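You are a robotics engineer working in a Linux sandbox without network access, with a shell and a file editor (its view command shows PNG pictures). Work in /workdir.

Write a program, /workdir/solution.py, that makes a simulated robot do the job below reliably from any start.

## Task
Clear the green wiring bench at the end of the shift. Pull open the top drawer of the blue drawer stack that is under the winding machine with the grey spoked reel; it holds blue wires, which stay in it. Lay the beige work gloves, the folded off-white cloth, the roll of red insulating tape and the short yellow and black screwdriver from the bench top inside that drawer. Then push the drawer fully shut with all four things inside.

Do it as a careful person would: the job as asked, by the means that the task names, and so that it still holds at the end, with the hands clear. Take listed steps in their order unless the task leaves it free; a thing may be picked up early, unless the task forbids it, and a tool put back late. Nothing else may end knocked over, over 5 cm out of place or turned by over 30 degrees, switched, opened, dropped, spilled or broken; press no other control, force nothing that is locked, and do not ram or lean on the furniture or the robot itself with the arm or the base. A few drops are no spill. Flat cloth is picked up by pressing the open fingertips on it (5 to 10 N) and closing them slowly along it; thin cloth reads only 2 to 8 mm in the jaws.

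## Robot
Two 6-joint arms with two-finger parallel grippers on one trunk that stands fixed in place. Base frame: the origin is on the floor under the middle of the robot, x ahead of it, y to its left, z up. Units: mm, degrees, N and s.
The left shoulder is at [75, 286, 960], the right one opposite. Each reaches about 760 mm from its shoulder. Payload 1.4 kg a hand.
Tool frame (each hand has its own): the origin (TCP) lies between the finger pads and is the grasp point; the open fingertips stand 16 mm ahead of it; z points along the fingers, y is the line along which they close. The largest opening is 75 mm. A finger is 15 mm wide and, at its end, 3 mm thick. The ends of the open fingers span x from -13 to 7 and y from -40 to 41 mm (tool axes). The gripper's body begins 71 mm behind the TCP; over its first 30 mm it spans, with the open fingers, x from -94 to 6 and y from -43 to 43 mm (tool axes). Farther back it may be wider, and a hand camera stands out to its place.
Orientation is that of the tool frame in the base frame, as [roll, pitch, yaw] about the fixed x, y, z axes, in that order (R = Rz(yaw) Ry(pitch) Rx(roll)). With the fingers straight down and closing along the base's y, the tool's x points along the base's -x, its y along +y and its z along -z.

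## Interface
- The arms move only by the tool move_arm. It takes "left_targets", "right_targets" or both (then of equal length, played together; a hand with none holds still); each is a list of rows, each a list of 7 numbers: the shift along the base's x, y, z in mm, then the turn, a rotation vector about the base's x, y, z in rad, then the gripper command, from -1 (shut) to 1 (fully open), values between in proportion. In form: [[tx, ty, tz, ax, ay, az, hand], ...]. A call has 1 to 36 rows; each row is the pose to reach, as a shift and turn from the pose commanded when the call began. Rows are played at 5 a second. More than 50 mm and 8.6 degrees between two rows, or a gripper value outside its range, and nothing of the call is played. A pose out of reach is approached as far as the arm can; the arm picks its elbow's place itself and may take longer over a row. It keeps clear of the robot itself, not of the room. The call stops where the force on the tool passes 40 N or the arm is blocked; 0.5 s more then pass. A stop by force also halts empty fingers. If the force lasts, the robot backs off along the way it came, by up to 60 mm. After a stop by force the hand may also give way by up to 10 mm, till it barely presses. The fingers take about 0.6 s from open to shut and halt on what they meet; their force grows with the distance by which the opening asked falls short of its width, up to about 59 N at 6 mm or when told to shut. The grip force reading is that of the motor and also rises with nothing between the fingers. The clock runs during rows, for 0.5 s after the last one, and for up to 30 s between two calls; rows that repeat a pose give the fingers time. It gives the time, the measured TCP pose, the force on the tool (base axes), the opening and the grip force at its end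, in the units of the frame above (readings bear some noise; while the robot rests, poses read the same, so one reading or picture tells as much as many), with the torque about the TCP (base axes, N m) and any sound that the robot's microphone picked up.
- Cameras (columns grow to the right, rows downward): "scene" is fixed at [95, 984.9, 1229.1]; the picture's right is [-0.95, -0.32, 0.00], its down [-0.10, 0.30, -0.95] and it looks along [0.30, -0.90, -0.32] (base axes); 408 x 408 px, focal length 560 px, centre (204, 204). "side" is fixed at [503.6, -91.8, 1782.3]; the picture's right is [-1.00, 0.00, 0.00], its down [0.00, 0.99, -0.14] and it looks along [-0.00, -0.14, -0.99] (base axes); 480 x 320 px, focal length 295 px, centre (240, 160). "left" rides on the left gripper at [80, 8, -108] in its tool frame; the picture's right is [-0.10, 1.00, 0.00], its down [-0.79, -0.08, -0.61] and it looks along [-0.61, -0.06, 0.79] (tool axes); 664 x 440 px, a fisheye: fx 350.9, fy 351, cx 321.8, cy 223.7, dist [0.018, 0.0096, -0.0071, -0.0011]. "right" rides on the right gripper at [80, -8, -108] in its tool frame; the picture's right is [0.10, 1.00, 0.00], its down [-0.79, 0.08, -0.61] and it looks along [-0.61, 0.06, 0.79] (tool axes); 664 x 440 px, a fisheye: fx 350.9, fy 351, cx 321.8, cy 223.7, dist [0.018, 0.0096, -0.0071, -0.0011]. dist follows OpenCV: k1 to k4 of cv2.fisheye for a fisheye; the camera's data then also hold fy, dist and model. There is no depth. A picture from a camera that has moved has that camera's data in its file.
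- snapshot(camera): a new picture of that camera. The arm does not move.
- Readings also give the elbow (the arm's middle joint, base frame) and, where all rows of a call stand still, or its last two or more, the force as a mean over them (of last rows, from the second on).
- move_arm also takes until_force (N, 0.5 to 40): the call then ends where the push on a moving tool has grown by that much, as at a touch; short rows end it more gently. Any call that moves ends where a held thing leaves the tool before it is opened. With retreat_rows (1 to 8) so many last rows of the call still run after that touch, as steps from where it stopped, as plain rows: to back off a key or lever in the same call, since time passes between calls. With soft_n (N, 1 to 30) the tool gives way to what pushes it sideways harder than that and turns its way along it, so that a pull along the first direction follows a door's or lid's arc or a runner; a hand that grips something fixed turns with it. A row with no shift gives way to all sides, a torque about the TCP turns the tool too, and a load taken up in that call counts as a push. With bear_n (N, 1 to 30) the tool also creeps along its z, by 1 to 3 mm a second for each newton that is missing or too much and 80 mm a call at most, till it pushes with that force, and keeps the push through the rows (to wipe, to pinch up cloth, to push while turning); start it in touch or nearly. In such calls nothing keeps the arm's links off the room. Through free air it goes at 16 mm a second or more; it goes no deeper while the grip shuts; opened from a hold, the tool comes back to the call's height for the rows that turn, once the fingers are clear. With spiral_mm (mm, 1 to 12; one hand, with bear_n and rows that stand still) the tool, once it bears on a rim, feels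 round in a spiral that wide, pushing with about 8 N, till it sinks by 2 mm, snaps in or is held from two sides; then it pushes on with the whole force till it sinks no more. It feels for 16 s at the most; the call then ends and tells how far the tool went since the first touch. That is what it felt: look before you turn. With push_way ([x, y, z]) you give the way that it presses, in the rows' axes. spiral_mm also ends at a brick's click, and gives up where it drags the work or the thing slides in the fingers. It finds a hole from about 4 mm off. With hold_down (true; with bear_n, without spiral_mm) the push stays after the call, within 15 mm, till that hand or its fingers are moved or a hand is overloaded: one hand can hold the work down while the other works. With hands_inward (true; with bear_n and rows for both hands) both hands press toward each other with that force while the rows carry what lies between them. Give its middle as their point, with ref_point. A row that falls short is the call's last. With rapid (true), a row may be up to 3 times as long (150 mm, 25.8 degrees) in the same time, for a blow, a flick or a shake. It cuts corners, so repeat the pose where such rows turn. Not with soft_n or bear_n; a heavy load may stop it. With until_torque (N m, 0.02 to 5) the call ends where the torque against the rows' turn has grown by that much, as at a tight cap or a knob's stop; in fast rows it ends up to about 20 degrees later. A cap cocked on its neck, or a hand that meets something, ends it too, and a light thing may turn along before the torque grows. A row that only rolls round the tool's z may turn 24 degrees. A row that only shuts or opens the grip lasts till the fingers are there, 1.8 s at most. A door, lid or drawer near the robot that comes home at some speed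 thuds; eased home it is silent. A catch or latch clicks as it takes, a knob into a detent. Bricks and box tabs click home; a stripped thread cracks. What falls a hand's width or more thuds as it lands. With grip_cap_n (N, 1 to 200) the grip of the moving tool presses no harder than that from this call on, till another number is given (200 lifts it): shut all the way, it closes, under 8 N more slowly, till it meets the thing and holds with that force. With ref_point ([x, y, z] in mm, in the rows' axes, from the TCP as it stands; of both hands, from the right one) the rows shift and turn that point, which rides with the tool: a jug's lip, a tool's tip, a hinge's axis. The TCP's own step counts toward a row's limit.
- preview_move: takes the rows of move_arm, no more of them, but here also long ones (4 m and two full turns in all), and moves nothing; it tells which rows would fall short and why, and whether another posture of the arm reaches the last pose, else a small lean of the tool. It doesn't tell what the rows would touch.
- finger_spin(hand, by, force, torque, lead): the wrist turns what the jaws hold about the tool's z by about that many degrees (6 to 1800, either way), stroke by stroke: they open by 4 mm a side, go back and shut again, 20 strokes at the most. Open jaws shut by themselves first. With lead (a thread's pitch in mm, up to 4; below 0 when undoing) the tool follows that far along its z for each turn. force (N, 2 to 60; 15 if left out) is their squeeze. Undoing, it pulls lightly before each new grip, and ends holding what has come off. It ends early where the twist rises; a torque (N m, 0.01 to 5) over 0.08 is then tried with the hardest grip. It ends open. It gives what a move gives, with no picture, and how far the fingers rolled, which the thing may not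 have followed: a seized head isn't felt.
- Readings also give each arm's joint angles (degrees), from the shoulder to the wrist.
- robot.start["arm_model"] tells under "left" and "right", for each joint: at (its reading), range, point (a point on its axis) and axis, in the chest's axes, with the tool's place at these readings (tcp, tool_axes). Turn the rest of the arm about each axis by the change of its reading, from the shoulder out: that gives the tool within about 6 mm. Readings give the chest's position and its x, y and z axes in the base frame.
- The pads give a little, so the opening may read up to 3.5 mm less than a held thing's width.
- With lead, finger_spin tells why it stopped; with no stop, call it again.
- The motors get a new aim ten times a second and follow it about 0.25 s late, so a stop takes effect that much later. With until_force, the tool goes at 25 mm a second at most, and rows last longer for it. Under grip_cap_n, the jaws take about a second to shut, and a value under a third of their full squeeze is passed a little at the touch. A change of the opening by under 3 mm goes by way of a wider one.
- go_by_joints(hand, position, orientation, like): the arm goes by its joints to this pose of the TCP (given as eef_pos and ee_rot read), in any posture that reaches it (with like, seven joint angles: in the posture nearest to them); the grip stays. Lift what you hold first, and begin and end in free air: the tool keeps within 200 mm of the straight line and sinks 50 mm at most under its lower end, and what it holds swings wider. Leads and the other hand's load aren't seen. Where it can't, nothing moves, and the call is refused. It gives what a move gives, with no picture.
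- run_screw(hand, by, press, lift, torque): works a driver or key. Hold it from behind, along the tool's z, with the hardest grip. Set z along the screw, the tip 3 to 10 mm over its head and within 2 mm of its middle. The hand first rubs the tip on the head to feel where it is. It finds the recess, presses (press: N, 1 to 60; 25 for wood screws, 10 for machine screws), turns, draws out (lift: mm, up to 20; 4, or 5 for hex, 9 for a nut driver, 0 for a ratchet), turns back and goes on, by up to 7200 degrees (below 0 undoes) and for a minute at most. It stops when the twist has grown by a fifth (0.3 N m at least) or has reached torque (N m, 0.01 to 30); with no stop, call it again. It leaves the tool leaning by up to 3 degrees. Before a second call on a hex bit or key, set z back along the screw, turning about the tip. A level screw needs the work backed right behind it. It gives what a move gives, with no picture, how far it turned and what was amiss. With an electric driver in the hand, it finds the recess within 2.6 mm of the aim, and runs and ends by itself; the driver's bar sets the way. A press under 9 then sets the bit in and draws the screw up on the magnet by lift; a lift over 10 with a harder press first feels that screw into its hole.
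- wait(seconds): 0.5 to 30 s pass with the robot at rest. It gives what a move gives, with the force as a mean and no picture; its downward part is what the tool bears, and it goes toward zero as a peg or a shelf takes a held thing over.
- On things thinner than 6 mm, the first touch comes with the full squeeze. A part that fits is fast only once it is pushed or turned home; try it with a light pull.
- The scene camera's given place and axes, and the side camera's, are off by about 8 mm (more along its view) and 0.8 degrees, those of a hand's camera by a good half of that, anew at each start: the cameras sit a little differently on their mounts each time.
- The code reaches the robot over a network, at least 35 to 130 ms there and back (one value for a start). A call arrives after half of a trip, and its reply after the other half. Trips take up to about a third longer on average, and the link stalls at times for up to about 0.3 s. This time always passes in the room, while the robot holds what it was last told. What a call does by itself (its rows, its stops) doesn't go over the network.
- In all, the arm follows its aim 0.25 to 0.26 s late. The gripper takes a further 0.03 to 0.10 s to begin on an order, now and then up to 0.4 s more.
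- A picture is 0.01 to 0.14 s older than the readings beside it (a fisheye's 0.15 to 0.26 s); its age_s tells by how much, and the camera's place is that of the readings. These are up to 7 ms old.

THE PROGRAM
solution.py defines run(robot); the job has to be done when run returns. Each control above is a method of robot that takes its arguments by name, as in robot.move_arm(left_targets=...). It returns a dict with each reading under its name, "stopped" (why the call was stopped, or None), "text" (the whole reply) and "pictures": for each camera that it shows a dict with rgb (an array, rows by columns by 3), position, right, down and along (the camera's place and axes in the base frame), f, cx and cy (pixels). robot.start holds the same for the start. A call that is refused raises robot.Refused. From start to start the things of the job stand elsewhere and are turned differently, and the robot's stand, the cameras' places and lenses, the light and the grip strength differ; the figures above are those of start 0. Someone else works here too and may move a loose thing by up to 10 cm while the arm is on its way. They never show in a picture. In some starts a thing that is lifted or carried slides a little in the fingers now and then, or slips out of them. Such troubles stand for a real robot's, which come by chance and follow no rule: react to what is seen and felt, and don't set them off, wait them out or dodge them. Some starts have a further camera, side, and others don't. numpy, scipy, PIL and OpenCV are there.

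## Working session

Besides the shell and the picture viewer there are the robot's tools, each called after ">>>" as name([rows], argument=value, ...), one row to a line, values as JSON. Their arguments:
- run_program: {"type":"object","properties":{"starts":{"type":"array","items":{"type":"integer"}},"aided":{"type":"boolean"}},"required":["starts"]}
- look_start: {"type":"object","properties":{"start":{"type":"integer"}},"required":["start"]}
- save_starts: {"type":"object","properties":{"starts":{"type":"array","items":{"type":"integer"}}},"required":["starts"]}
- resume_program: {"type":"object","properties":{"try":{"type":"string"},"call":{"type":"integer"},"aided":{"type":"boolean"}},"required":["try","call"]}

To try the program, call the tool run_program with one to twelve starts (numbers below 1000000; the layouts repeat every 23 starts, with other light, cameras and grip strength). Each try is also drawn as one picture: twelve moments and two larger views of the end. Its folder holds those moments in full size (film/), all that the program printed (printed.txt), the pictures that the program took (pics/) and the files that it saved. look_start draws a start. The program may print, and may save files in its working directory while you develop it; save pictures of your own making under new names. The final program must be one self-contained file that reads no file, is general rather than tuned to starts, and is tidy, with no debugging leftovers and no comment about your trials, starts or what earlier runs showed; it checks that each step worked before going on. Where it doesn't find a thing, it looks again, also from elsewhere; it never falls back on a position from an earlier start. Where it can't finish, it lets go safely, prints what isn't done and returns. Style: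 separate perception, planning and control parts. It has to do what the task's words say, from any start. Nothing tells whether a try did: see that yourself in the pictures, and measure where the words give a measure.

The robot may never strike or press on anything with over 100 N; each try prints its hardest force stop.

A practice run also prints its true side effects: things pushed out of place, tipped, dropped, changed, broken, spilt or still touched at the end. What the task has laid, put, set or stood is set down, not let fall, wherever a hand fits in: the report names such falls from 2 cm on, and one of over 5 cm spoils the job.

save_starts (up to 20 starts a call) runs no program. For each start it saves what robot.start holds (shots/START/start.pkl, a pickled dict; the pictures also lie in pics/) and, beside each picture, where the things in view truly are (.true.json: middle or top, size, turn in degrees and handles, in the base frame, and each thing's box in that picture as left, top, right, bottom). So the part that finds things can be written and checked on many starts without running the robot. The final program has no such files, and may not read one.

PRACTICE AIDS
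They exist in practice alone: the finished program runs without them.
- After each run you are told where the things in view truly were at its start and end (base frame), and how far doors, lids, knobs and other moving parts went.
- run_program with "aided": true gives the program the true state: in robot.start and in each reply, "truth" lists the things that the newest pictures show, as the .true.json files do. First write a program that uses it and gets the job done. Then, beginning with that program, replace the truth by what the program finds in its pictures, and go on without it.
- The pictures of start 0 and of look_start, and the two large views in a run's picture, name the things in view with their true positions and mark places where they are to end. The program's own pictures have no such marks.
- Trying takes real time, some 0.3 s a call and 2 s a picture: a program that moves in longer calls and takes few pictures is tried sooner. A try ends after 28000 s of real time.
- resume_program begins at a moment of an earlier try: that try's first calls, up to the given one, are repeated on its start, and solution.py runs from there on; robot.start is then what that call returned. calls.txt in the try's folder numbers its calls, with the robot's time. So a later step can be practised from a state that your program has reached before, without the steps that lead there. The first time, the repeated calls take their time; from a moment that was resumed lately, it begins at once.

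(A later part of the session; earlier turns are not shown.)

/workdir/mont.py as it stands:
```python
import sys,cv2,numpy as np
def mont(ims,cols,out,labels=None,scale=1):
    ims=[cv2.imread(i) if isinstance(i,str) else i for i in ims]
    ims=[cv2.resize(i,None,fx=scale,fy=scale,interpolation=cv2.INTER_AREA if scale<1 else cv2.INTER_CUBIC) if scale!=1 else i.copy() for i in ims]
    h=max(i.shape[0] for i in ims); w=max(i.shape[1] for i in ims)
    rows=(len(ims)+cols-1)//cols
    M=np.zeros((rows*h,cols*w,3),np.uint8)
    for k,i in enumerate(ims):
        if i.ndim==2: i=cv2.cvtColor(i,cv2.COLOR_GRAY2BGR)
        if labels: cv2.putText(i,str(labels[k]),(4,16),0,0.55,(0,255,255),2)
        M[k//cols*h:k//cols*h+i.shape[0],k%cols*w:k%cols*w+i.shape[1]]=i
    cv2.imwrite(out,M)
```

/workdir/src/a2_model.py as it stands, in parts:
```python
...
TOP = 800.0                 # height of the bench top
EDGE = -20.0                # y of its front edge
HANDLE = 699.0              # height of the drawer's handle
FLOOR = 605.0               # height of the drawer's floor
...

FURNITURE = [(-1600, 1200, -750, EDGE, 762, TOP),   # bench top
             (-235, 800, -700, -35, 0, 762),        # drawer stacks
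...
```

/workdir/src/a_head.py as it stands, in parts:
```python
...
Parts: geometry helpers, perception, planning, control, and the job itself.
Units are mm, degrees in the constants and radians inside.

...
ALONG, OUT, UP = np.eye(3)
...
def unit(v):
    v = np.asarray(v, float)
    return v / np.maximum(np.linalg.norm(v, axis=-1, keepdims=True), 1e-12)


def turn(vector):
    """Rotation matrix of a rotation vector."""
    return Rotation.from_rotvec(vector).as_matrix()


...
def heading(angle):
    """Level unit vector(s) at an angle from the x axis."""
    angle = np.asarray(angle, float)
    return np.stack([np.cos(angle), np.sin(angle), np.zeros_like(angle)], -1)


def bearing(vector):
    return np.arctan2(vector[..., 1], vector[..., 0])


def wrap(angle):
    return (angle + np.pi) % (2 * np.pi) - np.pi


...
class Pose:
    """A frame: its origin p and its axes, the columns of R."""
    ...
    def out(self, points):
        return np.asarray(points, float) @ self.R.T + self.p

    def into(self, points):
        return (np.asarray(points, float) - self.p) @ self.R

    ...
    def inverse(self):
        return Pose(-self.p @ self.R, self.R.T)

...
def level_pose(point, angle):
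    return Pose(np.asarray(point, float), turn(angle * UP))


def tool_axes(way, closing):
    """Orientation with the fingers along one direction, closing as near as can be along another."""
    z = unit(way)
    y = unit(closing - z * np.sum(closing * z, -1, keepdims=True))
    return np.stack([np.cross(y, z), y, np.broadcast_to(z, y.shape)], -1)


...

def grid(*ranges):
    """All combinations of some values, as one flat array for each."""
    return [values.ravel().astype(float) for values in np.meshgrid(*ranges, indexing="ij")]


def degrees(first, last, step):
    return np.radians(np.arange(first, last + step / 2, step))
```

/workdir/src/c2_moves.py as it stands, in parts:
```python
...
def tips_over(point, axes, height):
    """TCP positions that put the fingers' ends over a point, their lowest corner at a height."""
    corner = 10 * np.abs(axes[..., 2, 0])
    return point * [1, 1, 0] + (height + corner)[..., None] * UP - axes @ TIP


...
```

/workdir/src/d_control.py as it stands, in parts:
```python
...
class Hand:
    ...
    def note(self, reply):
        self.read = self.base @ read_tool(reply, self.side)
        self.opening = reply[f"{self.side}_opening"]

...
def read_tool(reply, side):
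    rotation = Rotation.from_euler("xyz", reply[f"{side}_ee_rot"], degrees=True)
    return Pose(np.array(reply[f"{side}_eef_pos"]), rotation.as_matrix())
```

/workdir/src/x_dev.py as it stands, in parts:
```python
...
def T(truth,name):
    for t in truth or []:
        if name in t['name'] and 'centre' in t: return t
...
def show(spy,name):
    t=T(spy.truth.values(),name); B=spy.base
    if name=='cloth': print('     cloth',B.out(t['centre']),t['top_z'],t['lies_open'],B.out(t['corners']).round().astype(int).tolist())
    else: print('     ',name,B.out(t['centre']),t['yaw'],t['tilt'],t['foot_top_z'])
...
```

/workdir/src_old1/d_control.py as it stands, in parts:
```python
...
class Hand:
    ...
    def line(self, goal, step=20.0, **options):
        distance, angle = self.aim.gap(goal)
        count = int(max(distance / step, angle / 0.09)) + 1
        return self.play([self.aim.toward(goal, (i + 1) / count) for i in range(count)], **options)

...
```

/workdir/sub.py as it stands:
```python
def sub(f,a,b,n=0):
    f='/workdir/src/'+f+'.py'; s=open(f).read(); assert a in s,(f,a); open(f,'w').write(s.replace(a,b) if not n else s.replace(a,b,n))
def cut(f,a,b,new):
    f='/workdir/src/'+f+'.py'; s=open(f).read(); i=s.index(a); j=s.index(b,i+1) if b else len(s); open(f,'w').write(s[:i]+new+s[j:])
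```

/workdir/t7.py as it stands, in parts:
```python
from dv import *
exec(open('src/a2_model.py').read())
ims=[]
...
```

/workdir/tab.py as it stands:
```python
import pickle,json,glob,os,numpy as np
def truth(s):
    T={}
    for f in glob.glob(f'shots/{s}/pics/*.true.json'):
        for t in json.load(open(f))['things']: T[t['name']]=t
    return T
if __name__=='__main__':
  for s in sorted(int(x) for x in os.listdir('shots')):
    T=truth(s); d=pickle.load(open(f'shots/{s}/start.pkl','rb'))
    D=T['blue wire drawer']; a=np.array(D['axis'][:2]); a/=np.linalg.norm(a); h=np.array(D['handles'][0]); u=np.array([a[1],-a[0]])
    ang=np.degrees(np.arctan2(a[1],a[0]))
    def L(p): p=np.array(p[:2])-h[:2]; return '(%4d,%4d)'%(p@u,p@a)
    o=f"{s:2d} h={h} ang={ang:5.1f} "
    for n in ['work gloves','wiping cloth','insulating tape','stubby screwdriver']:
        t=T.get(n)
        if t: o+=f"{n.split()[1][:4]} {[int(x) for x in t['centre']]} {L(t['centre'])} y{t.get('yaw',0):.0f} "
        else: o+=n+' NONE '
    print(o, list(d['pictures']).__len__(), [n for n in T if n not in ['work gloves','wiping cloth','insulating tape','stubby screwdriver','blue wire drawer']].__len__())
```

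View /workdir/v/a.png

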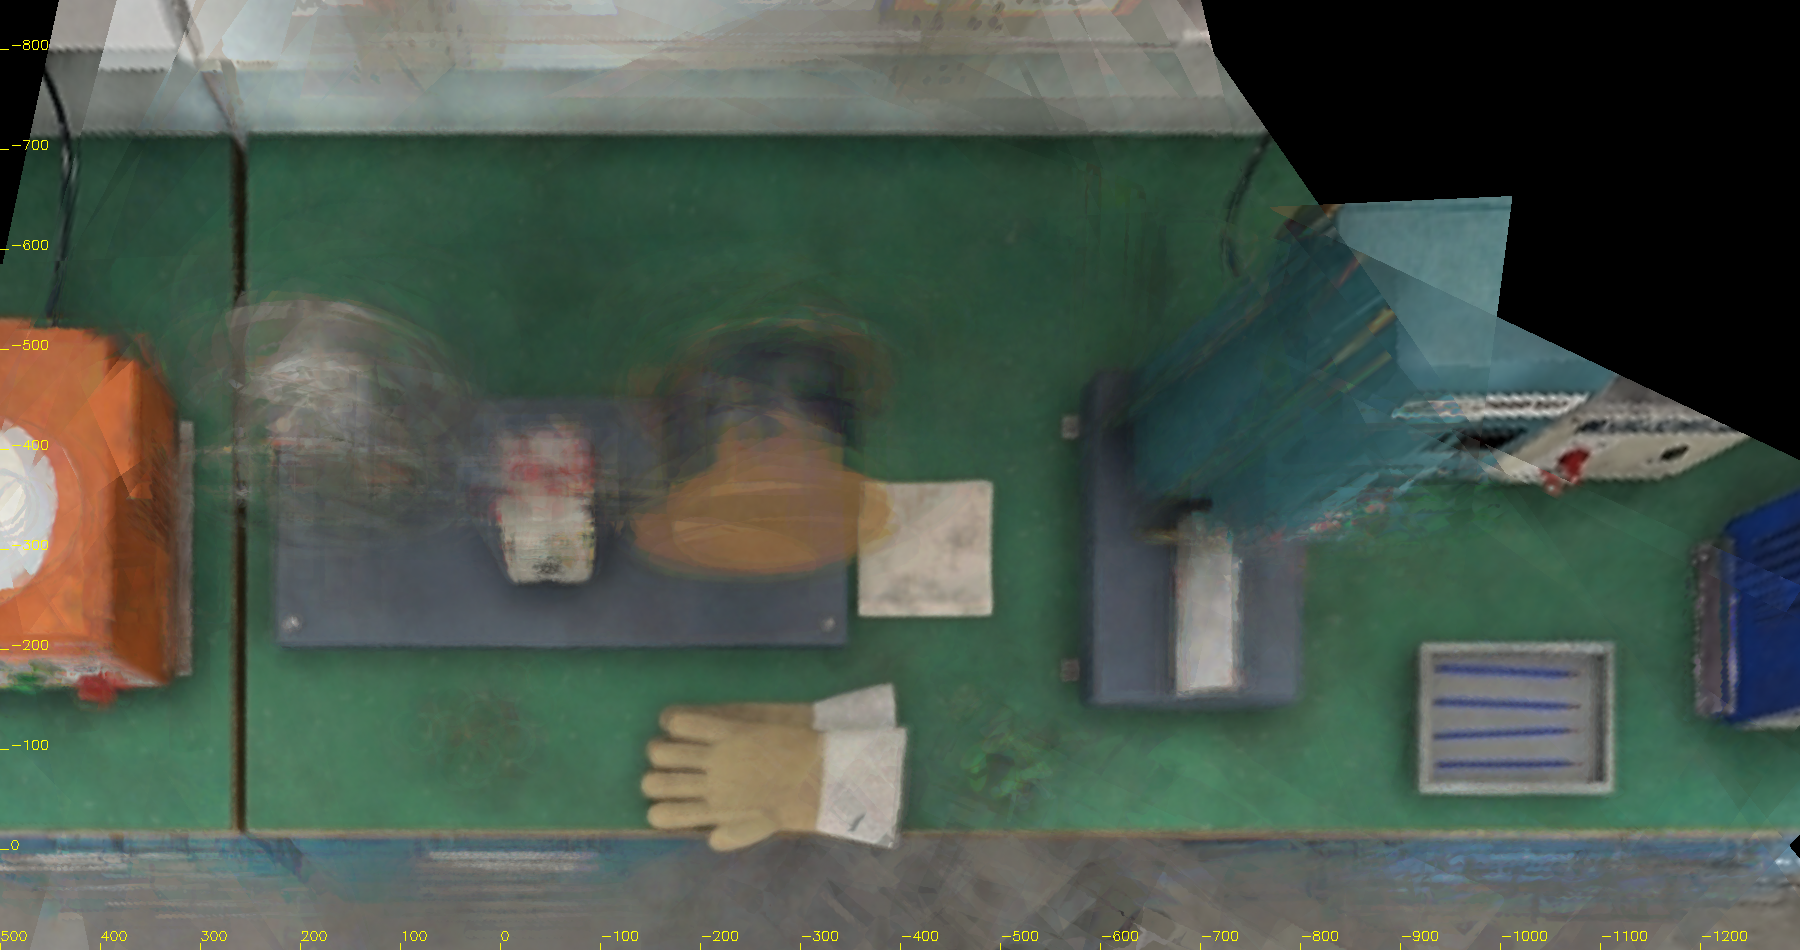

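```bash
cd /workdir && cat > src/b1_picture.py <<'E'
# =============================================================================
# Perception: pictures, and fitting known edges to them
# =============================================================================

def ramp(value, zero, one):
    return np.clip((value - zero) / (one - zero), 0, 1)


def sample(image, pixels):
    """Values of an image at pixels (column, row) of any array shape; nan outside it."""
    flat = np.nan_to_num(pixels.reshape(-1, 2), nan=-9.0)
    return ndimage.map_coordinates(image, flat.T[::-1], order=1, cval=np.nan).reshape(pixels.shape[:-1])


def hues(rgb):
    """Brightness, and the logarithms of red and of blue against green."""
    rgb = cv2.GaussianBlur(np.asarray(rgb, np.float32), (0, 0), 0.8) + 4
    return rgb[..., 1], np.log(rgb[..., 0] / rgb[..., 1]), np.log(rgb[..., 2] / rgb[..., 1])


def given_pose(data):
    axes = Rotation.from_matrix(np.array([data["right"], data["down"], data["along"]], float).T)
    return Pose(np.array(data["position"], float), axes.as_matrix())


class Camera:
    """A camera's lens, and its colour cast as the greys of its first picture show it."""

    def __init__(self, data):
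        self.focal = np.array([data["f"], data.get("fy", data["f"])])
        self.middle = np.array([data["cx"], data["cy"]]) - 0.5
        self.bend = np.r_[np.array(data["dist"])[::-1], 1.0] if "dist" in data else None
        light, red, blue = hues(data["rgb"])
        self.cast = np.array([0.0, -0.04])
        for reach in (0.16, 0.1, 0.07):
            grey = (np.hypot(red - self.cast[0], blue - self.cast[1]) < reach) & (light > 60) & (light < 235)
            if grey.sum() > 500:
                self.cast = np.array([np.median(red[grey]), np.median(blue[grey])])

    def pixels(self, seen):
        """Pixels of points in the camera's frame; nan for those behind the lens."""
        if self.bend is None:
            plane = seen[..., :2] / np.where(seen[..., 2:] > 1, seen[..., 2:], np.nan)
        else:
            radius = np.linalg.norm(seen[..., :2], axis=-1, keepdims=True) + 1e-9
            angle = np.arctan2(radius, seen[..., 2:])
            angle = np.where(angle < 1.5, angle, np.nan)
            plane = seen[..., :2] / radius * angle * np.polyval(self.bend, angle ** 2)
        return plane * self.focal + self.middle

    def colour_maps(self, rgb):
        """How much each pixel looks like each material."""
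        light, red, blue = hues(rgb)
        red, blue = red - self.cast[0], blue - self.cast[1] - 0.04
        return {
            "green": ramp(red, -0.14, -0.30) * ramp(blue, -0.02, -0.14),
            "blue": ramp(red, -0.25, -0.50) * ramp(blue, 0.06, 0.16),
            "wood": ramp(red - blue, 0.22, 0.48) * ramp(red, -0.05, 0.05) * ramp(red, 0.55, 0.40),
            "beige": ramp(red - blue, 0.18, 0.28) * ramp(red, -0.08, 0.0) * ramp(red, 0.40, 0.28),
            "red": ramp(red, 0.45, 0.75) * ramp(blue, -0.50, -0.30),
            "yellow": ramp(blue, -0.50, -0.75) * ramp(red, -0.20, -0.05) * ramp(red, 0.36, 0.26),
            "dark": -1.5 * np.log(light),
        }


class Picture:
    """A picture as colour maps, with the camera's pose.

    That is off from the given one by an error: a turn about a pivot and a shift,
    which are expected to be as large as spread tells. align() finds the error.
    """

    def __init__(self, camera, rgb, given, pivot, spread):
        self.camera, self.given, self.pivot = camera, given, pivot
        self.spread = np.repeat(spread, 3)
        self.error = np.zeros(6)
        self.maps = camera.colour_maps(rgb)

    @property
    def pose(self):
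        return self.placed(self.error)

    def placed(self, error):
        swing = turn(error[:3])
        return Pose(self.pivot + swing @ (self.given.p - self.pivot) + error[3:], swing @ self.given.R)

    def project(self, points):
        return self.camera.pixels(self.pose.into(points))

    def look_up(self, material, points):
        return sample(self.maps[material], self.project(points))

    def blank_out(self, bodies):
        """Forget what the picture shows where some convex bodies are."""
        mask = np.zeros(self.maps["dark"].shape, np.uint8)
        for body in bodies:
            pixels = self.project(trace(silhouette(body, self.pose.p)))
            cv2.fillPoly(mask, [pixels[np.isfinite(pixels[:, 0])].astype(np.int32)], 1)
        mask = cv2.dilate(mask, np.ones((9, 9), np.uint8)) > 0
        for image in self.maps.values():
            image[mask] = np.nan


def box_corners(box):
    return np.array(list(itertools.product(box[:2], box[2:4], box[4:])), float)


def rings(centres, radii, axis):
    """Points round an axis; their hull is a cylinder or the like."""
    circle = heading(degrees(0, 350, 10)) @ tool_axes(axis, np.array([0.3, 0.5, 0.7])).T
    return (np.asarray(centres, float)[:, None] + np.reshape(radii, (-1, 1, 1)) * circle).reshape(-1, 3)


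def silhouette(body, eye):
    """The closed outline of the hull of some points as seen from eye, clockwise."""
    way = np.clip(eye, body.min(0), body.max(0)) - eye
    seen = (body - eye) @ tool_axes(way if way.any() else body.mean(0) - eye, np.array([0.3, 0.5, 0.7]))
    hull = cv2.convexHull((seen[:, :2] / seen[:, 2:]).astype(np.float32), returnPoints=False).ravel()
    return body[np.r_[hull, hull[0]]]


def trace(line, lead=0.0, step=2.0):
    """Evenly spaced points along a line of straight pieces."""
    lengths = np.r_[0, np.cumsum(np.linalg.norm(np.diff(line, axis=0), axis=1))]
    marks = np.arange(0.3, lengths[-1] - 0.2, step) + lead
    return np.stack([np.interp(marks, lengths, column) for column in line.T], -1)


def hidden(points, eye, boxes):
    """Whether one of some boxes stands between the eye and each point."""
    rays = np.where(np.abs(points - eye) < 1e-6, 1e-6, points - eye)
    covered = np.zeros(points.shape[:-1], bool)
    for box in boxes:
        low, high = (np.array(box[0::2]) + 2.5 - eye) / rays, (np.array(box[1::2]) - 2.5 - eye) / rays
        covered |= np.minimum(low, high).max(-1).clip(0) < np.maximum(low, high).min(-1).clip(None, 1)
    return covered


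@dataclass
class Border:
    """A line that has a material on its right as it is seen (or, with a sign of -1, on its left)."""
    line: np.ndarray
    material: str
    sign: int = 1
    loose: bool = False


class Edges:
    """Points on the borders that a picture should show.

    Where they show depends on a state: a level move (x, y, turn about a pivot)
    of the loose borders, followed by the picture's error.
    """

    def __init__(self, picture, borders, solids, pivot):
        self.picture, self.pivot = picture, pivot
        points, ahead = (np.vstack([trace(border.line, lead) for border in borders]) for lead in (0.0, 0.1))
        owners = np.repeat(np.arange(len(borders)), [len(trace(border.line)) for border in borders])
        pixels = picture.project(points)
        keep = np.flatnonzero(np.all(np.abs(pixels - picture.camera.middle) < picture.camera.middle + 30, 1))
        keep = keep[np.unique(np.c_[owners[keep], pixels[keep] // 6], axis=0, return_index=True)[1]]
        keep = keep[~hidden(points[keep], picture.pose.p, solids)]
        self.points, self.ahead, self.owners = points[keep], ahead[keep], owners[keep]
        self.materials, self.signs, self.loose = (np.array([getattr(border, field) for border in borders])[self.owners]
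                                                  for field in ("material", "sign", "loose"))

    def pixels(self, points, state):
        moved = level_pose(self.pivot + [*state[:2], 0], state[2]).out(points - self.pivot)
        seen = self.picture.placed(state[3:]).into(np.where(self.loose[:, None], moved, points))
        return self.picture.camera.pixels(seen)

    def measure(self, state, reach):
        """How the points move across their borders with the state, and how much
        like its border the picture looks at each whole offset from each point."""
        pixels = self.pixels(self.points, state)
        normals = unit(self.pixels(self.ahead, state) - pixels) @ [[0, -1], [1, 0]]
        steps = np.array([0.5, 0.5, 1e-3, 1e-3, 1e-3, 1e-3, 0.5, 0.5, 0.5])
        moved = np.array([self.pixels(self.points, state + step) for step in np.diag(steps)])
        jacobian = np.nan_to_num(np.sum((moved - pixels) * normals, -1).T / steps)
        spots = pixels[:, None] + np.arange(-reach - 3, reach + 4)[:, None] * normals[:, None]
        profiles = np.zeros(spots.shape[:2])
        for material in set(self.materials):
            mine = self.materials == material
            profiles[mine] = sample(self.picture.maps[material], spots[mine]) * self.signs[mine, None]
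        responses = ndimage.correlate1d(profiles, [0.25, 0.35, 0.4, 0, -0.4, -0.35, -0.25], axis=1)[:, 3:-3]
        return jacobian, np.nan_to_num(responses).clip(0, 1)

    def search(self, spread, reach=80):
        """The state that fits best among many likely ones, drawn ever closer round the best so far."""
        jacobian, responses = self.measure(np.zeros(9), reach)
        rng, best = np.random.default_rng(0), np.zeros((1, 9))
        for count, width, blur, keep in ((5000, 1.1, 7, 25), (120, 0.35, 4, 12), (150, 0.15, 2.5, 1)):
            tries = (best[:, None] + width * rng.normal(size=(len(best), count, 9))).reshape(-1, 9) * (spread > 0)
            offsets = np.clip(np.rint(tries * spread @ jacobian.T).astype(int) + reach, 0, 2 * reach)
            blurred = ndimage.gaussian_filter1d(responses, blur, axis=1, mode="constant")
            votes = blurred[np.arange(len(jacobian)), offsets].sum(1) * np.exp(-0.012 * np.sum(tries ** 2, 1))
            best = tries[np.argsort(-votes)[:keep]]
        return best[0] * spread

    def misses(self, state, reach):
        """The Jacobian, how far each border lies from its point in pixels, and how far to trust that."""
        jacobian, responses = self.measure(state, reach)
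        offsets = np.arange(-reach, reach + 1)
        peaks = np.argmax(responses * np.exp(-0.5 * (offsets / reach) ** 2), 1)
        near = responses ** 2 * (np.abs(offsets - offsets[peaks, None]) <= 2)
        misses = near @ offsets / (near.sum(1) + 1e-9)
        strong = (responses[np.arange(len(peaks)), peaks] > 0.35) & (np.abs(offsets[peaks]) < reach)
        return jacobian, misses, strong / (1 + (2 * misses / reach) ** 2)


def align(pictures, model, solids=(), freedom=(0, 0, 0), pivot=np.zeros(3)):
    """Fit the borders that model(eye) gives to some pictures, and set the pictures' errors.

    The loose borders may move by about as much as freedom tells. Returns their move
    (x, y, turn) and how many points fit on the fixed borders and on the loose ones.
    """
    views = [Edges(picture, model(picture.pose.p), solids, pivot) for picture in pictures]
    spread = np.concatenate([freedom, *(picture.spread for picture in pictures)])
    columns = [np.r_[0:3, 3 + 6 * i:9 + 6 * i] for i in range(len(views))]
    states = [np.r_[0, 0, 0, view.picture.error] if view.picture.error.any() else view.search(spread[mine])
              for view, mine in zip(views, columns)]
    for reach in (14, 10, 7, 5, 4, 4):
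        normal, pull, fits = np.eye(len(spread)), np.zeros(len(spread)), np.zeros(2, int)
        for view, mine, state in zip(views, columns, states):
            jacobian, misses, trust = view.misses(state, reach)
            rows = jacobian * spread[mine] * trust[:, None] / EDGE_NOISE
            normal[np.ix_(mine, mine)] += rows.T @ rows
            pull[mine] += rows.T @ ((misses + jacobian @ state) * trust / EDGE_NOISE)
            fits += np.bincount(view.loose[trust > 0.6], minlength=2)
        solution = np.linalg.solve(normal, pull) * spread
        states = [solution[mine] for mine in columns]
    for picture, state in zip(pictures, states):
        picture.error = state[3:]
    return states[0][:3], fits


E
cat > src/b2_bench.py <<'E'
# =============================================================================
# Perception: the gripper and the bench
# =============================================================================

def finger_line(side, opening):
    """The outline of a finger in the tool frame, clockwise as the hand's camera sees it."""
    return (FINGER * [1, side, 1] + [0, side * opening / 2, 0])[::side]


def gripper_bodies(opening):
    half = opening / 2 + 27
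    return [finger_line(-1, opening), finger_line(1, opening), box_corners((-94, 8, -half, half, -101, -58))]


def find_mount(camera, data, tool, opening):
    """The pose of a hand's camera in the tool frame, from where it shows the fingers."""
    given = tool.inverse() @ given_pose(data)
    picture = Picture(camera, data["rgb"], given, given.p, MOUNT_SPREAD)
    _, fits = align([picture], lambda eye: [Border(finger_line(side, opening), "dark") for side in (-1, 1)])
    return picture.pose, fits[0]


def bench_solids(drawn):
    return FURNITURE[:2] + MACHINES + [moved_box(box, drawn * OUT) for box in DRAWER]


def bench_bodies(drawn):
    """Convex parts of the bench: points, a material, whether that is their own (1)
    or the one round them (-1), and whether they belong to the top drawer."""
    bodies = [(box_corners(MAT), "green", 1, False), (box_corners(BOARD), "wood", 1, False),
              (box_corners(MACHINES[0]), "green", -1, False), (box_corners(MACHINES[1]), "green", -1, False),
              (rings([FLANGE[:3]], FLANGE[3], OUT), "wood", 1, False)]
    for level in range(4):
        shift = -level * DRAWER_PITCH * UP if level else drawn * OUT
        bar = rings(HANDLE * UP + np.outer([-1, 1], BAR[0] * ALONG), BAR[1], ALONG)
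        bodies += [(box_corners(DRAWER[0]) + shift, "blue", 1, not level),
                   (box_corners(LABEL) + shift, "blue", -1, not level), (bar + shift, "blue", -1, not level)]
    return bodies


def borders_of(bodies):
    """The model of some convex bodies that align() takes."""
    return lambda eye: [Border(silhouette(points, eye), *rest) for points, *rest in bodies]


def guess_bench(pictures):
    """The bench's pose in the pictures' frame to a few centimetres, by trying all against patches of colour."""
    def patch(xs, ys, zs, material, sign):
        return np.array(list(itertools.product(xs, ys, zs)), float), material, sign

    along = np.arange(-800, 250, 100)
    patches = [patch(along, [-50, -110], [800], "green", 1), patch(along, [10, 50], [800], "green", -1),
               patch([-300, -200, -100, 0, 100, 190, -620, -720], [-225], [820], "green", -1),
               patch([-400, -470, -540], [-190, -420], [800], "green", 1),
               patch([-190, -120, 120, 190], [-38], [700, 600, 500], "blue", 1),
               patch([-270, -350, -450], [-38], [700, 600, 500], "blue", -1),
               patch([-290, -228, -166], [-252], [940, 1000, 1060], "wood", 1)]
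    weights = [1.0 if picture.camera.bend is None else 0.5 for picture in pictures]
    maps = [{name: cv2.GaussianBlur(np.nan_to_num(picture.maps[name]), (0, 0), 2 / weight ** 2)
             for name in ("green", "blue", "wood")} for picture, weight in zip(pictures, weights)]

    def scores(places):
        total = np.zeros(len(places))
        cos, sin = np.cos(places[:, 2:]), np.sin(places[:, 2:])
        for points, material, sign in patches:
            x, y, z = points.T
            world = np.stack([places[:, :1] + cos * x - sin * y, places[:, 1:2] + sin * x + cos * y, z + 0 * cos], -1)
            for picture, colours, weight in zip(pictures, maps, weights):
                total += sign * weight * np.nansum(sample(colours[material], picture.project(world)), 1)
        return total

    places = np.stack(grid(np.arange(100, 900, 50), np.arange(-700, 701, 50), degrees(-20, 200, 7.5)), -1)
    in_front = np.sin(places[:, 2]) * places[:, 0] - np.cos(places[:, 2]) * places[:, 1]
    places = places[(in_front > 200) & (np.hypot(places[:, 0], places[:, 1]) < 950)]
    around = np.stack(grid(*[(-1, 0, 1)] * 3), -1) * [50, 50, 0.13]
    for keep, scale in ((40, 0.5), (10, 0.25), (4, 0.12), (1, 0.0)):
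        places = places[np.argsort(-scores(places))[:keep]]
        places = np.unique((places[:, None] + scale * around).reshape(-1, 3), axis=0)
    return level_pose([*places[0, :2], 0], places[0, 2])


E
python - <<'E'
from sub import *
cut('a2_model','FURNITURE =','TRUNK =','''MAT = (-1500, 255, -715, -20, 797, TOP)
BOARD = (-1500, 258, -21, -17, 762, 797)            # the wooden edge under the mat
LABEL = (-70, 70, -37, -37, 718, 748)
BAR = (85, 6)                                       # the handle's half length and radius
DRAWER_PITCH = 165.0
FLANGE = (-228, -252, 1000, 110)                    # middle and radius of the wooden reel's face
FURNITURE = [(-1600, 1200, -750, EDGE, 762, TOP),   # bench top
             (-235, 800, -700, -37, 0, 762),        # drawer stacks
             (-95, 95, -35, 8, 0, 545)]             # handles of the lower drawers
DRAWER = [(-230, 230, -55, -37, 595, 755), (-220, 220, -460, -37, 595, FLOOR),  # front, floor
          (-220, -200, -460, -37, 595, 737), (200, 220, -460, -37, 595, 737)]   # sides
MACHINES = [(-345, 222, -440, -200, TOP, 820),      # winder: plate
            (-785, -578, -440, -140, TOP, 838),     # crimper: plate
            (-90, 0, -355, -255, 820, 965),         # winder: counter
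            (95, 165, -280, -185, 1040, 1110),      # winder: crank
            (-745, -615, -440, -320, 840, 1140),    # crimper: column
            (-745, -615, -440, -165, 940, 1140),    # crimper: head
            (-665, -595, -540, -270, 1120, 1400),   # crimper: reel
            (310, 620, -480, -130, TOP, 930)]       # heater on the next bench
REELS = [(-228, 1000, 112, -385, -245), (125, 1000, 108, -385, -265)]   # x, z, radius, y, y

FINGER = np.array([(-55, 0, -55), (-13, 0, 12), (3, 0, 16), (3, 3, 16), (5, 8, -10), (5, 22, -50), (5, 24, -60)], float)
MOUNT_SPREAD = (0.008, 4.0)     # how far a pose may be off: radians and mm
FIXED_SPREAD = (0.014, 8.0)
HAND_SPREAD = (0.045, 4.0)
EDGE_NOISE = 2.5                # pixels

''')
sub('a_head','def grid(*ranges):','''def moved_box(box, shift):
    return tuple(np.add(box, np.repeat(shift, 2)))


def grid(*ranges):''')
E
cat > dv.py <<'E'
import glob,os
for f in ['a_head','a2_model','b0_thing','b1_picture','b2_bench','b3_things','b4_eyes','c_plan','c2_moves','d_control']:
    if os.path.exists(f'/workdir/src/{f}.py'): exec(compile(open(f'/workdir/src/{f}.py').read(),f,'exec'))
import pickle,time,json
from tab import truth
from mont import mont
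np.set_printoptions(precision=1,suppress=True,linewidth=180)
def load(s): return pickle.load(open(f'/workdir/shots/{s}/start.pkl','rb'))
def tb(D):
    a=unit(D['axis']); h=np.array(D['handles'][0])-a*D['now']; h[2]=0
    return Pose(h,np.array([[a[1],-a[0],0],a,UP]).T)
def tbench(s): return tb(truth(s%23)['blue wire drawer'])
def benerr(b,t): return np.r_[t.into(b.p)[:2],np.degrees(wrap(bearing(b.R[:,0])-bearing(t.R[:,0])))]
def rec(run): return pickle.load(open(glob.glob(f'/workdir/runs/{run:03d}_*')[0]+'/rec.pkl','rb'))
def draw(picture,rgb,model,solids=(),move=(0,0,0),pivot=np.zeros(3),gamma=0.7):
    im=np.clip((rgb[...,::-1]/255)**gamma*255,0,255).astype(np.uint8)
    v=Edges(picture,model(picture.pose.p),solids,pivot); st=np.r_[move,picture.error]
    J,m,t=v.misses(st,4)
    for q,w in zip(v.pixels(v.points,st),t):
        if np.isfinite(q).all(): cv2.circle(im,tuple(np.rint(q).astype(int)),1,(0,255,255) if w>0.6 else (0,0,255),-1)
    return im
E
cat > t11.py <<'E'
from dv import *
r=rec(11)[26]; d=r['pic']; cam=Camera(d); M=read_tool(r['read'],'right').inverse()@given_pose(d)
def ray(px):
    f=lambda v:(cam.pixels(np.r_[v,1.])-px); return M.R@unit(np.r_[optimize.least_squares(f,[0,0]).x,1])
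def hit(px,ax,val): r=ray(np.array(px,float)); return M.p+r*(val-M.p[ax])/r[ax]
for px in [(218,343),(235,195),(234,178)]: print(hit(px,1,-37.5),hit(px,2,14))
for px in [(404,390),(408,210),(413,193)]: print(hit(px,1,37.5),hit(px,2,14))
for px in [(228,176),(199,213),(120,283),(110,297),(87,340),(419,193),(446,232),(531,322),(540,343)]: print(hit(px,0,5))
E
python t11.py
```

```text
[-43.  -37.5 -32.7] [-119.4  -56.1   14. ]
[ -7.1 -37.5  20.2] [ -3.  -36.1  14. ]
[  1.8 -37.5  19.9] [  5.4 -36.1  14. ]
[-46.7  37.5 -48.1] [-178.1   84.6   14. ]
[-2.1 37.5 11.7] [-3.7 38.4 14. ]
[ 6.7 37.5 11.5] [ 5.2 38.4 14. ]
[  5.  -39.1  15.9]
[  5.  -44.  -10.7]
[  5.  -59.2 -46.8]
[  5.  -60.1 -52.4]
[  5.  -60.8 -67.5]
[ 5.  41.4 14.8]
[  5.   46.2 -10.9]
[  5.   64.4 -52.9]
[  5.   64.3 -60.9]
```

```bash
cd /workdir && python - <<'E'
from sub import *
cut('a2_model','FINGER =','MOUNT_SPREAD','FINGER = np.array([(-45, 0, -40), (-4.5, 0, 15.5), (4.5, 0, 15.5), (5, 2.8, 15.5), (5, 7.6, -11), (5, 24.5, -50), (5, 25, -60)], float)\n')
E
cat > t12.py <<'E'
from dv import *
items=[]  # (key, camera, data, given, opening)
for s in range(40):
    d=load(s)
    for h in ('left','right'):
        p=d['pictures'][h]; items.append(((s,h),Camera(p),p,read_tool(d,h).inverse()@given_pose(p),75.))
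G={i[0]:i[3] for i in items}
for run in (10,11):
    for r in rec(run):
        h=r['cam']
        if h in('left','right'):
            o=r['read'][h+'_opening']
            if o>38 or o==0: items.append(((0,h),items[h=='right'][1],r['pic'],G[0,h],o))
keys=sorted(G); P=[Picture(c,p['rgb'],g,g.p,MOUNT_SPREAD) for k,c,p,g,o in items]
for p in P: p.maps={'dark':p.maps['dark']}
def model(o): return lambda eye:[Border(finger_line(s,o),'dark') for s in (-1,1)]
t0=time.time()
fits=[align([p],model(i[4]))[1][0] for p,i in zip(P,items)]; print(fits,time.time()-t0)
E=np.array([p.error for p in P[:80]]); print(np.degrees(E[:,:3]).mean(0),E[:,3:].mean(0),np.degrees(E[:,:3]).std(0).round(2).tolist(),E[:,3:].std(0))
F0=FINGER.copy(); sig=np.array([(10,.01,10),(3,.01,1),(2,.01,.5),(2,1,.5),(2,3,3),(2,3,3),(2,3,3)]).ravel()
err={k:P[i].error.copy() for i,k in enumerate(keys)}
for it in range(6):
    n=21+6*len(keys); N=np.zeros((n,n)); b=np.zeros(n); N[:21,:21]=np.diag(sig**-2); b[:21]=-(FINGER-F0).ravel()/sig**2; res=[]
    for j,k in enumerate(keys):
        c=slice(21+6*j,27+6*j); N[c,c]+=np.diag(P[0].spread**-2); b[c]-=err[k]*P[0].spread**-2
    for p,(k,_,_,_,o) in zip(P,items):
        p.error=err[k]; bs=model(o)(0); v=Edges(p,bs,(),np.zeros(3)); st=np.r_[0,0,0,p.error]
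        J,m,t=v.misses(st,4); JD=np.zeros((len(m),21))
        px=v.pixels(v.points,st); nr=unit(v.pixels(v.ahead,st)-px)@[[0,-1],[1,0]]
        g=np.stack([np.sum((v.pixels(v.points+.1*e,st)-px)*nr,1)/.1 for e in np.eye(3)],1)
        for i,(q,ow) in enumerate(zip(v.points,v.owners)):
            sd=(-1,1)[ow]; L=bs[ow].line[::sd]; a,bb=L[:-1],L[1:]; f=np.clip(np.sum((q-a)*(bb-a),1)/np.sum((bb-a)**2,1),0,1)
            sg=np.argmin(np.linalg.norm(a+f[:,None]*(bb-a)-q,axis=1))
            JD[i,3*sg:3*sg+3]+=g[i]*[1,sd,1]*(1-f[sg]); JD[i,3*sg+3:3*sg+6]+=g[i]*[1,sd,1]*f[sg]
        j=keys.index(k); cols=np.r_[0:21,21+6*j:27+6*j]; A=np.nan_to_num(np.c_[JD,J[:,3:]])*t[:,None]/1.5
        N[np.ix_(cols,cols)]+=A.T@A; b[cols]+=A.T@(m*t/1.5); res+=list(m[t>.4])
    x=np.linalg.solve(N,b); FINGER+=x[:21].reshape(7,3)
    for j,k in enumerate(keys): err[k]=err[k]+x[21+6*j:27+6*j]
    print(it,np.std(res),len(res))
print(FINGER.round(1).tolist())
E=np.array(list(err.values())); print(np.degrees(E[:,:3]).mean(0),E[:,3:].mean(0),np.degrees(E[:,:3]).std(0).round(2).tolist(),E[:,3:].std(0))
print(err[0,'left'],err[0,'right'])
o=np.argsort(fits[:80])[:4].tolist()+[80,82,90,95,96]
mont([draw(P[i],items[i][2]['rgb'],model(items[i][4])) for i in o],3,'v/a.png',o,0.9)
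E
python t12.py
```

```text
[np.int64(114), np.int64(109), np.int64(123), np.int64(118), np.int64(93), np.int64(73), np.int64(107), np.int64(107), np.int64(113), np.int64(106), np.int64(117), np.int64(114), np.int64(114), np.int64(113), np.int64(111), np.int64(93), np.int64(79), np.int64(110), np.int64(119), np.int64(105), np.int64(121), np.int64(98), np.int64(116), np.int64(105), np.int64(84), np.int64(119), np.int64(105), np.int64(113), np.int64(111), np.int64(102), np.int64(90), np.int64(72), np.int64(107), np.int64(114), np.int64(117), np.int64(101), np.int64(108), np.int64(73), np.int64(117), np.int64(102), np.int64(110), np.int64(110), np.int64(110), np.int64(108), np.int64(118), np.int64(114), np.int64(117), np.int64(90), np.int64(102), np.int64(110), np.int64(89), np.int64(84), np.int64(111), np.int64(112), np.int64(101), np.int64(110), np.int64(115), np.int64(94), np.int64(119), np.int64(95), np.int64(114), np.int64(107), np.int64(116), np.int64(108), np.int64(109), np.int64(110), np.int64(117), np.int64(90), np.int64(118), np.int64(116), np.int64(107), np.int64(116), np.int64(117), np.int64(118), np.int64(101), np.int64(104), np.int64(103), np.int64(73), np.int64(112), np.int64(104), np.int64(96), np.int64(87), np.int64(92), np.int64(72), np.int64(45), np.int64(78), np.int64(95), np.int64(108), np.int64(96), np.int64(85), np.int64(67), np.int64(59), np.int64(61), np.int64(69), np.int64(67), np.int64(65), np.int64(62), np.int64(62), np.int64(69), np.int64(68), np.int64(68), np.int64(59), np.int64(59), np.int64(69), np.int64(67), np.int64(92), np.int64(89), np.int64(92), np.int64(75), np.int64(99), np.int64(106), np.int64(94), np.int64(85), np.int64(46), np.int64(65), np.int64(51), np.int64(52), np.int64(62), np.int64(93), np.int64(104), np.int64(105), np.int64(108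), np.int64(105), np.int64(113), np.int64(114), np.int64(113), np.int64(86), np.int64(88), np.int64(102)] 4.878201723098755
[-0.  -0.2  0. ] [-0.1 -0.2 -0.4] [0.28, 0.14, 0.12] [3.8 2.3 3.9]
0 0.7355438516524395 11987
1 0.689830399934604 12845
2 0.6123170534272897 12944
3 0.5538447818712463 12975
4 0.5286945188129298 12954
5 0.5207349885773803 12800
[[-44.0, 0.0, -38.5], [-7.6, -0.0, 15.3], [4.9, -0.0, 15.9], [7.3, 1.6, 14.2], [7.7, 6.2, -13.3], [7.7, 21.7, -50.5], [8.5, 22.6, -59.6]]
[-0.  0.  0.] [-0.5 -0.2  0.8] [0.26, 0.25, 0.18] [3.8 2.3 4. ]
[-0.  -0.  -0.   1.2 -2.8 -2.3] [ 0.   0.  -0.  -1.2 -1.4  0.1]
```

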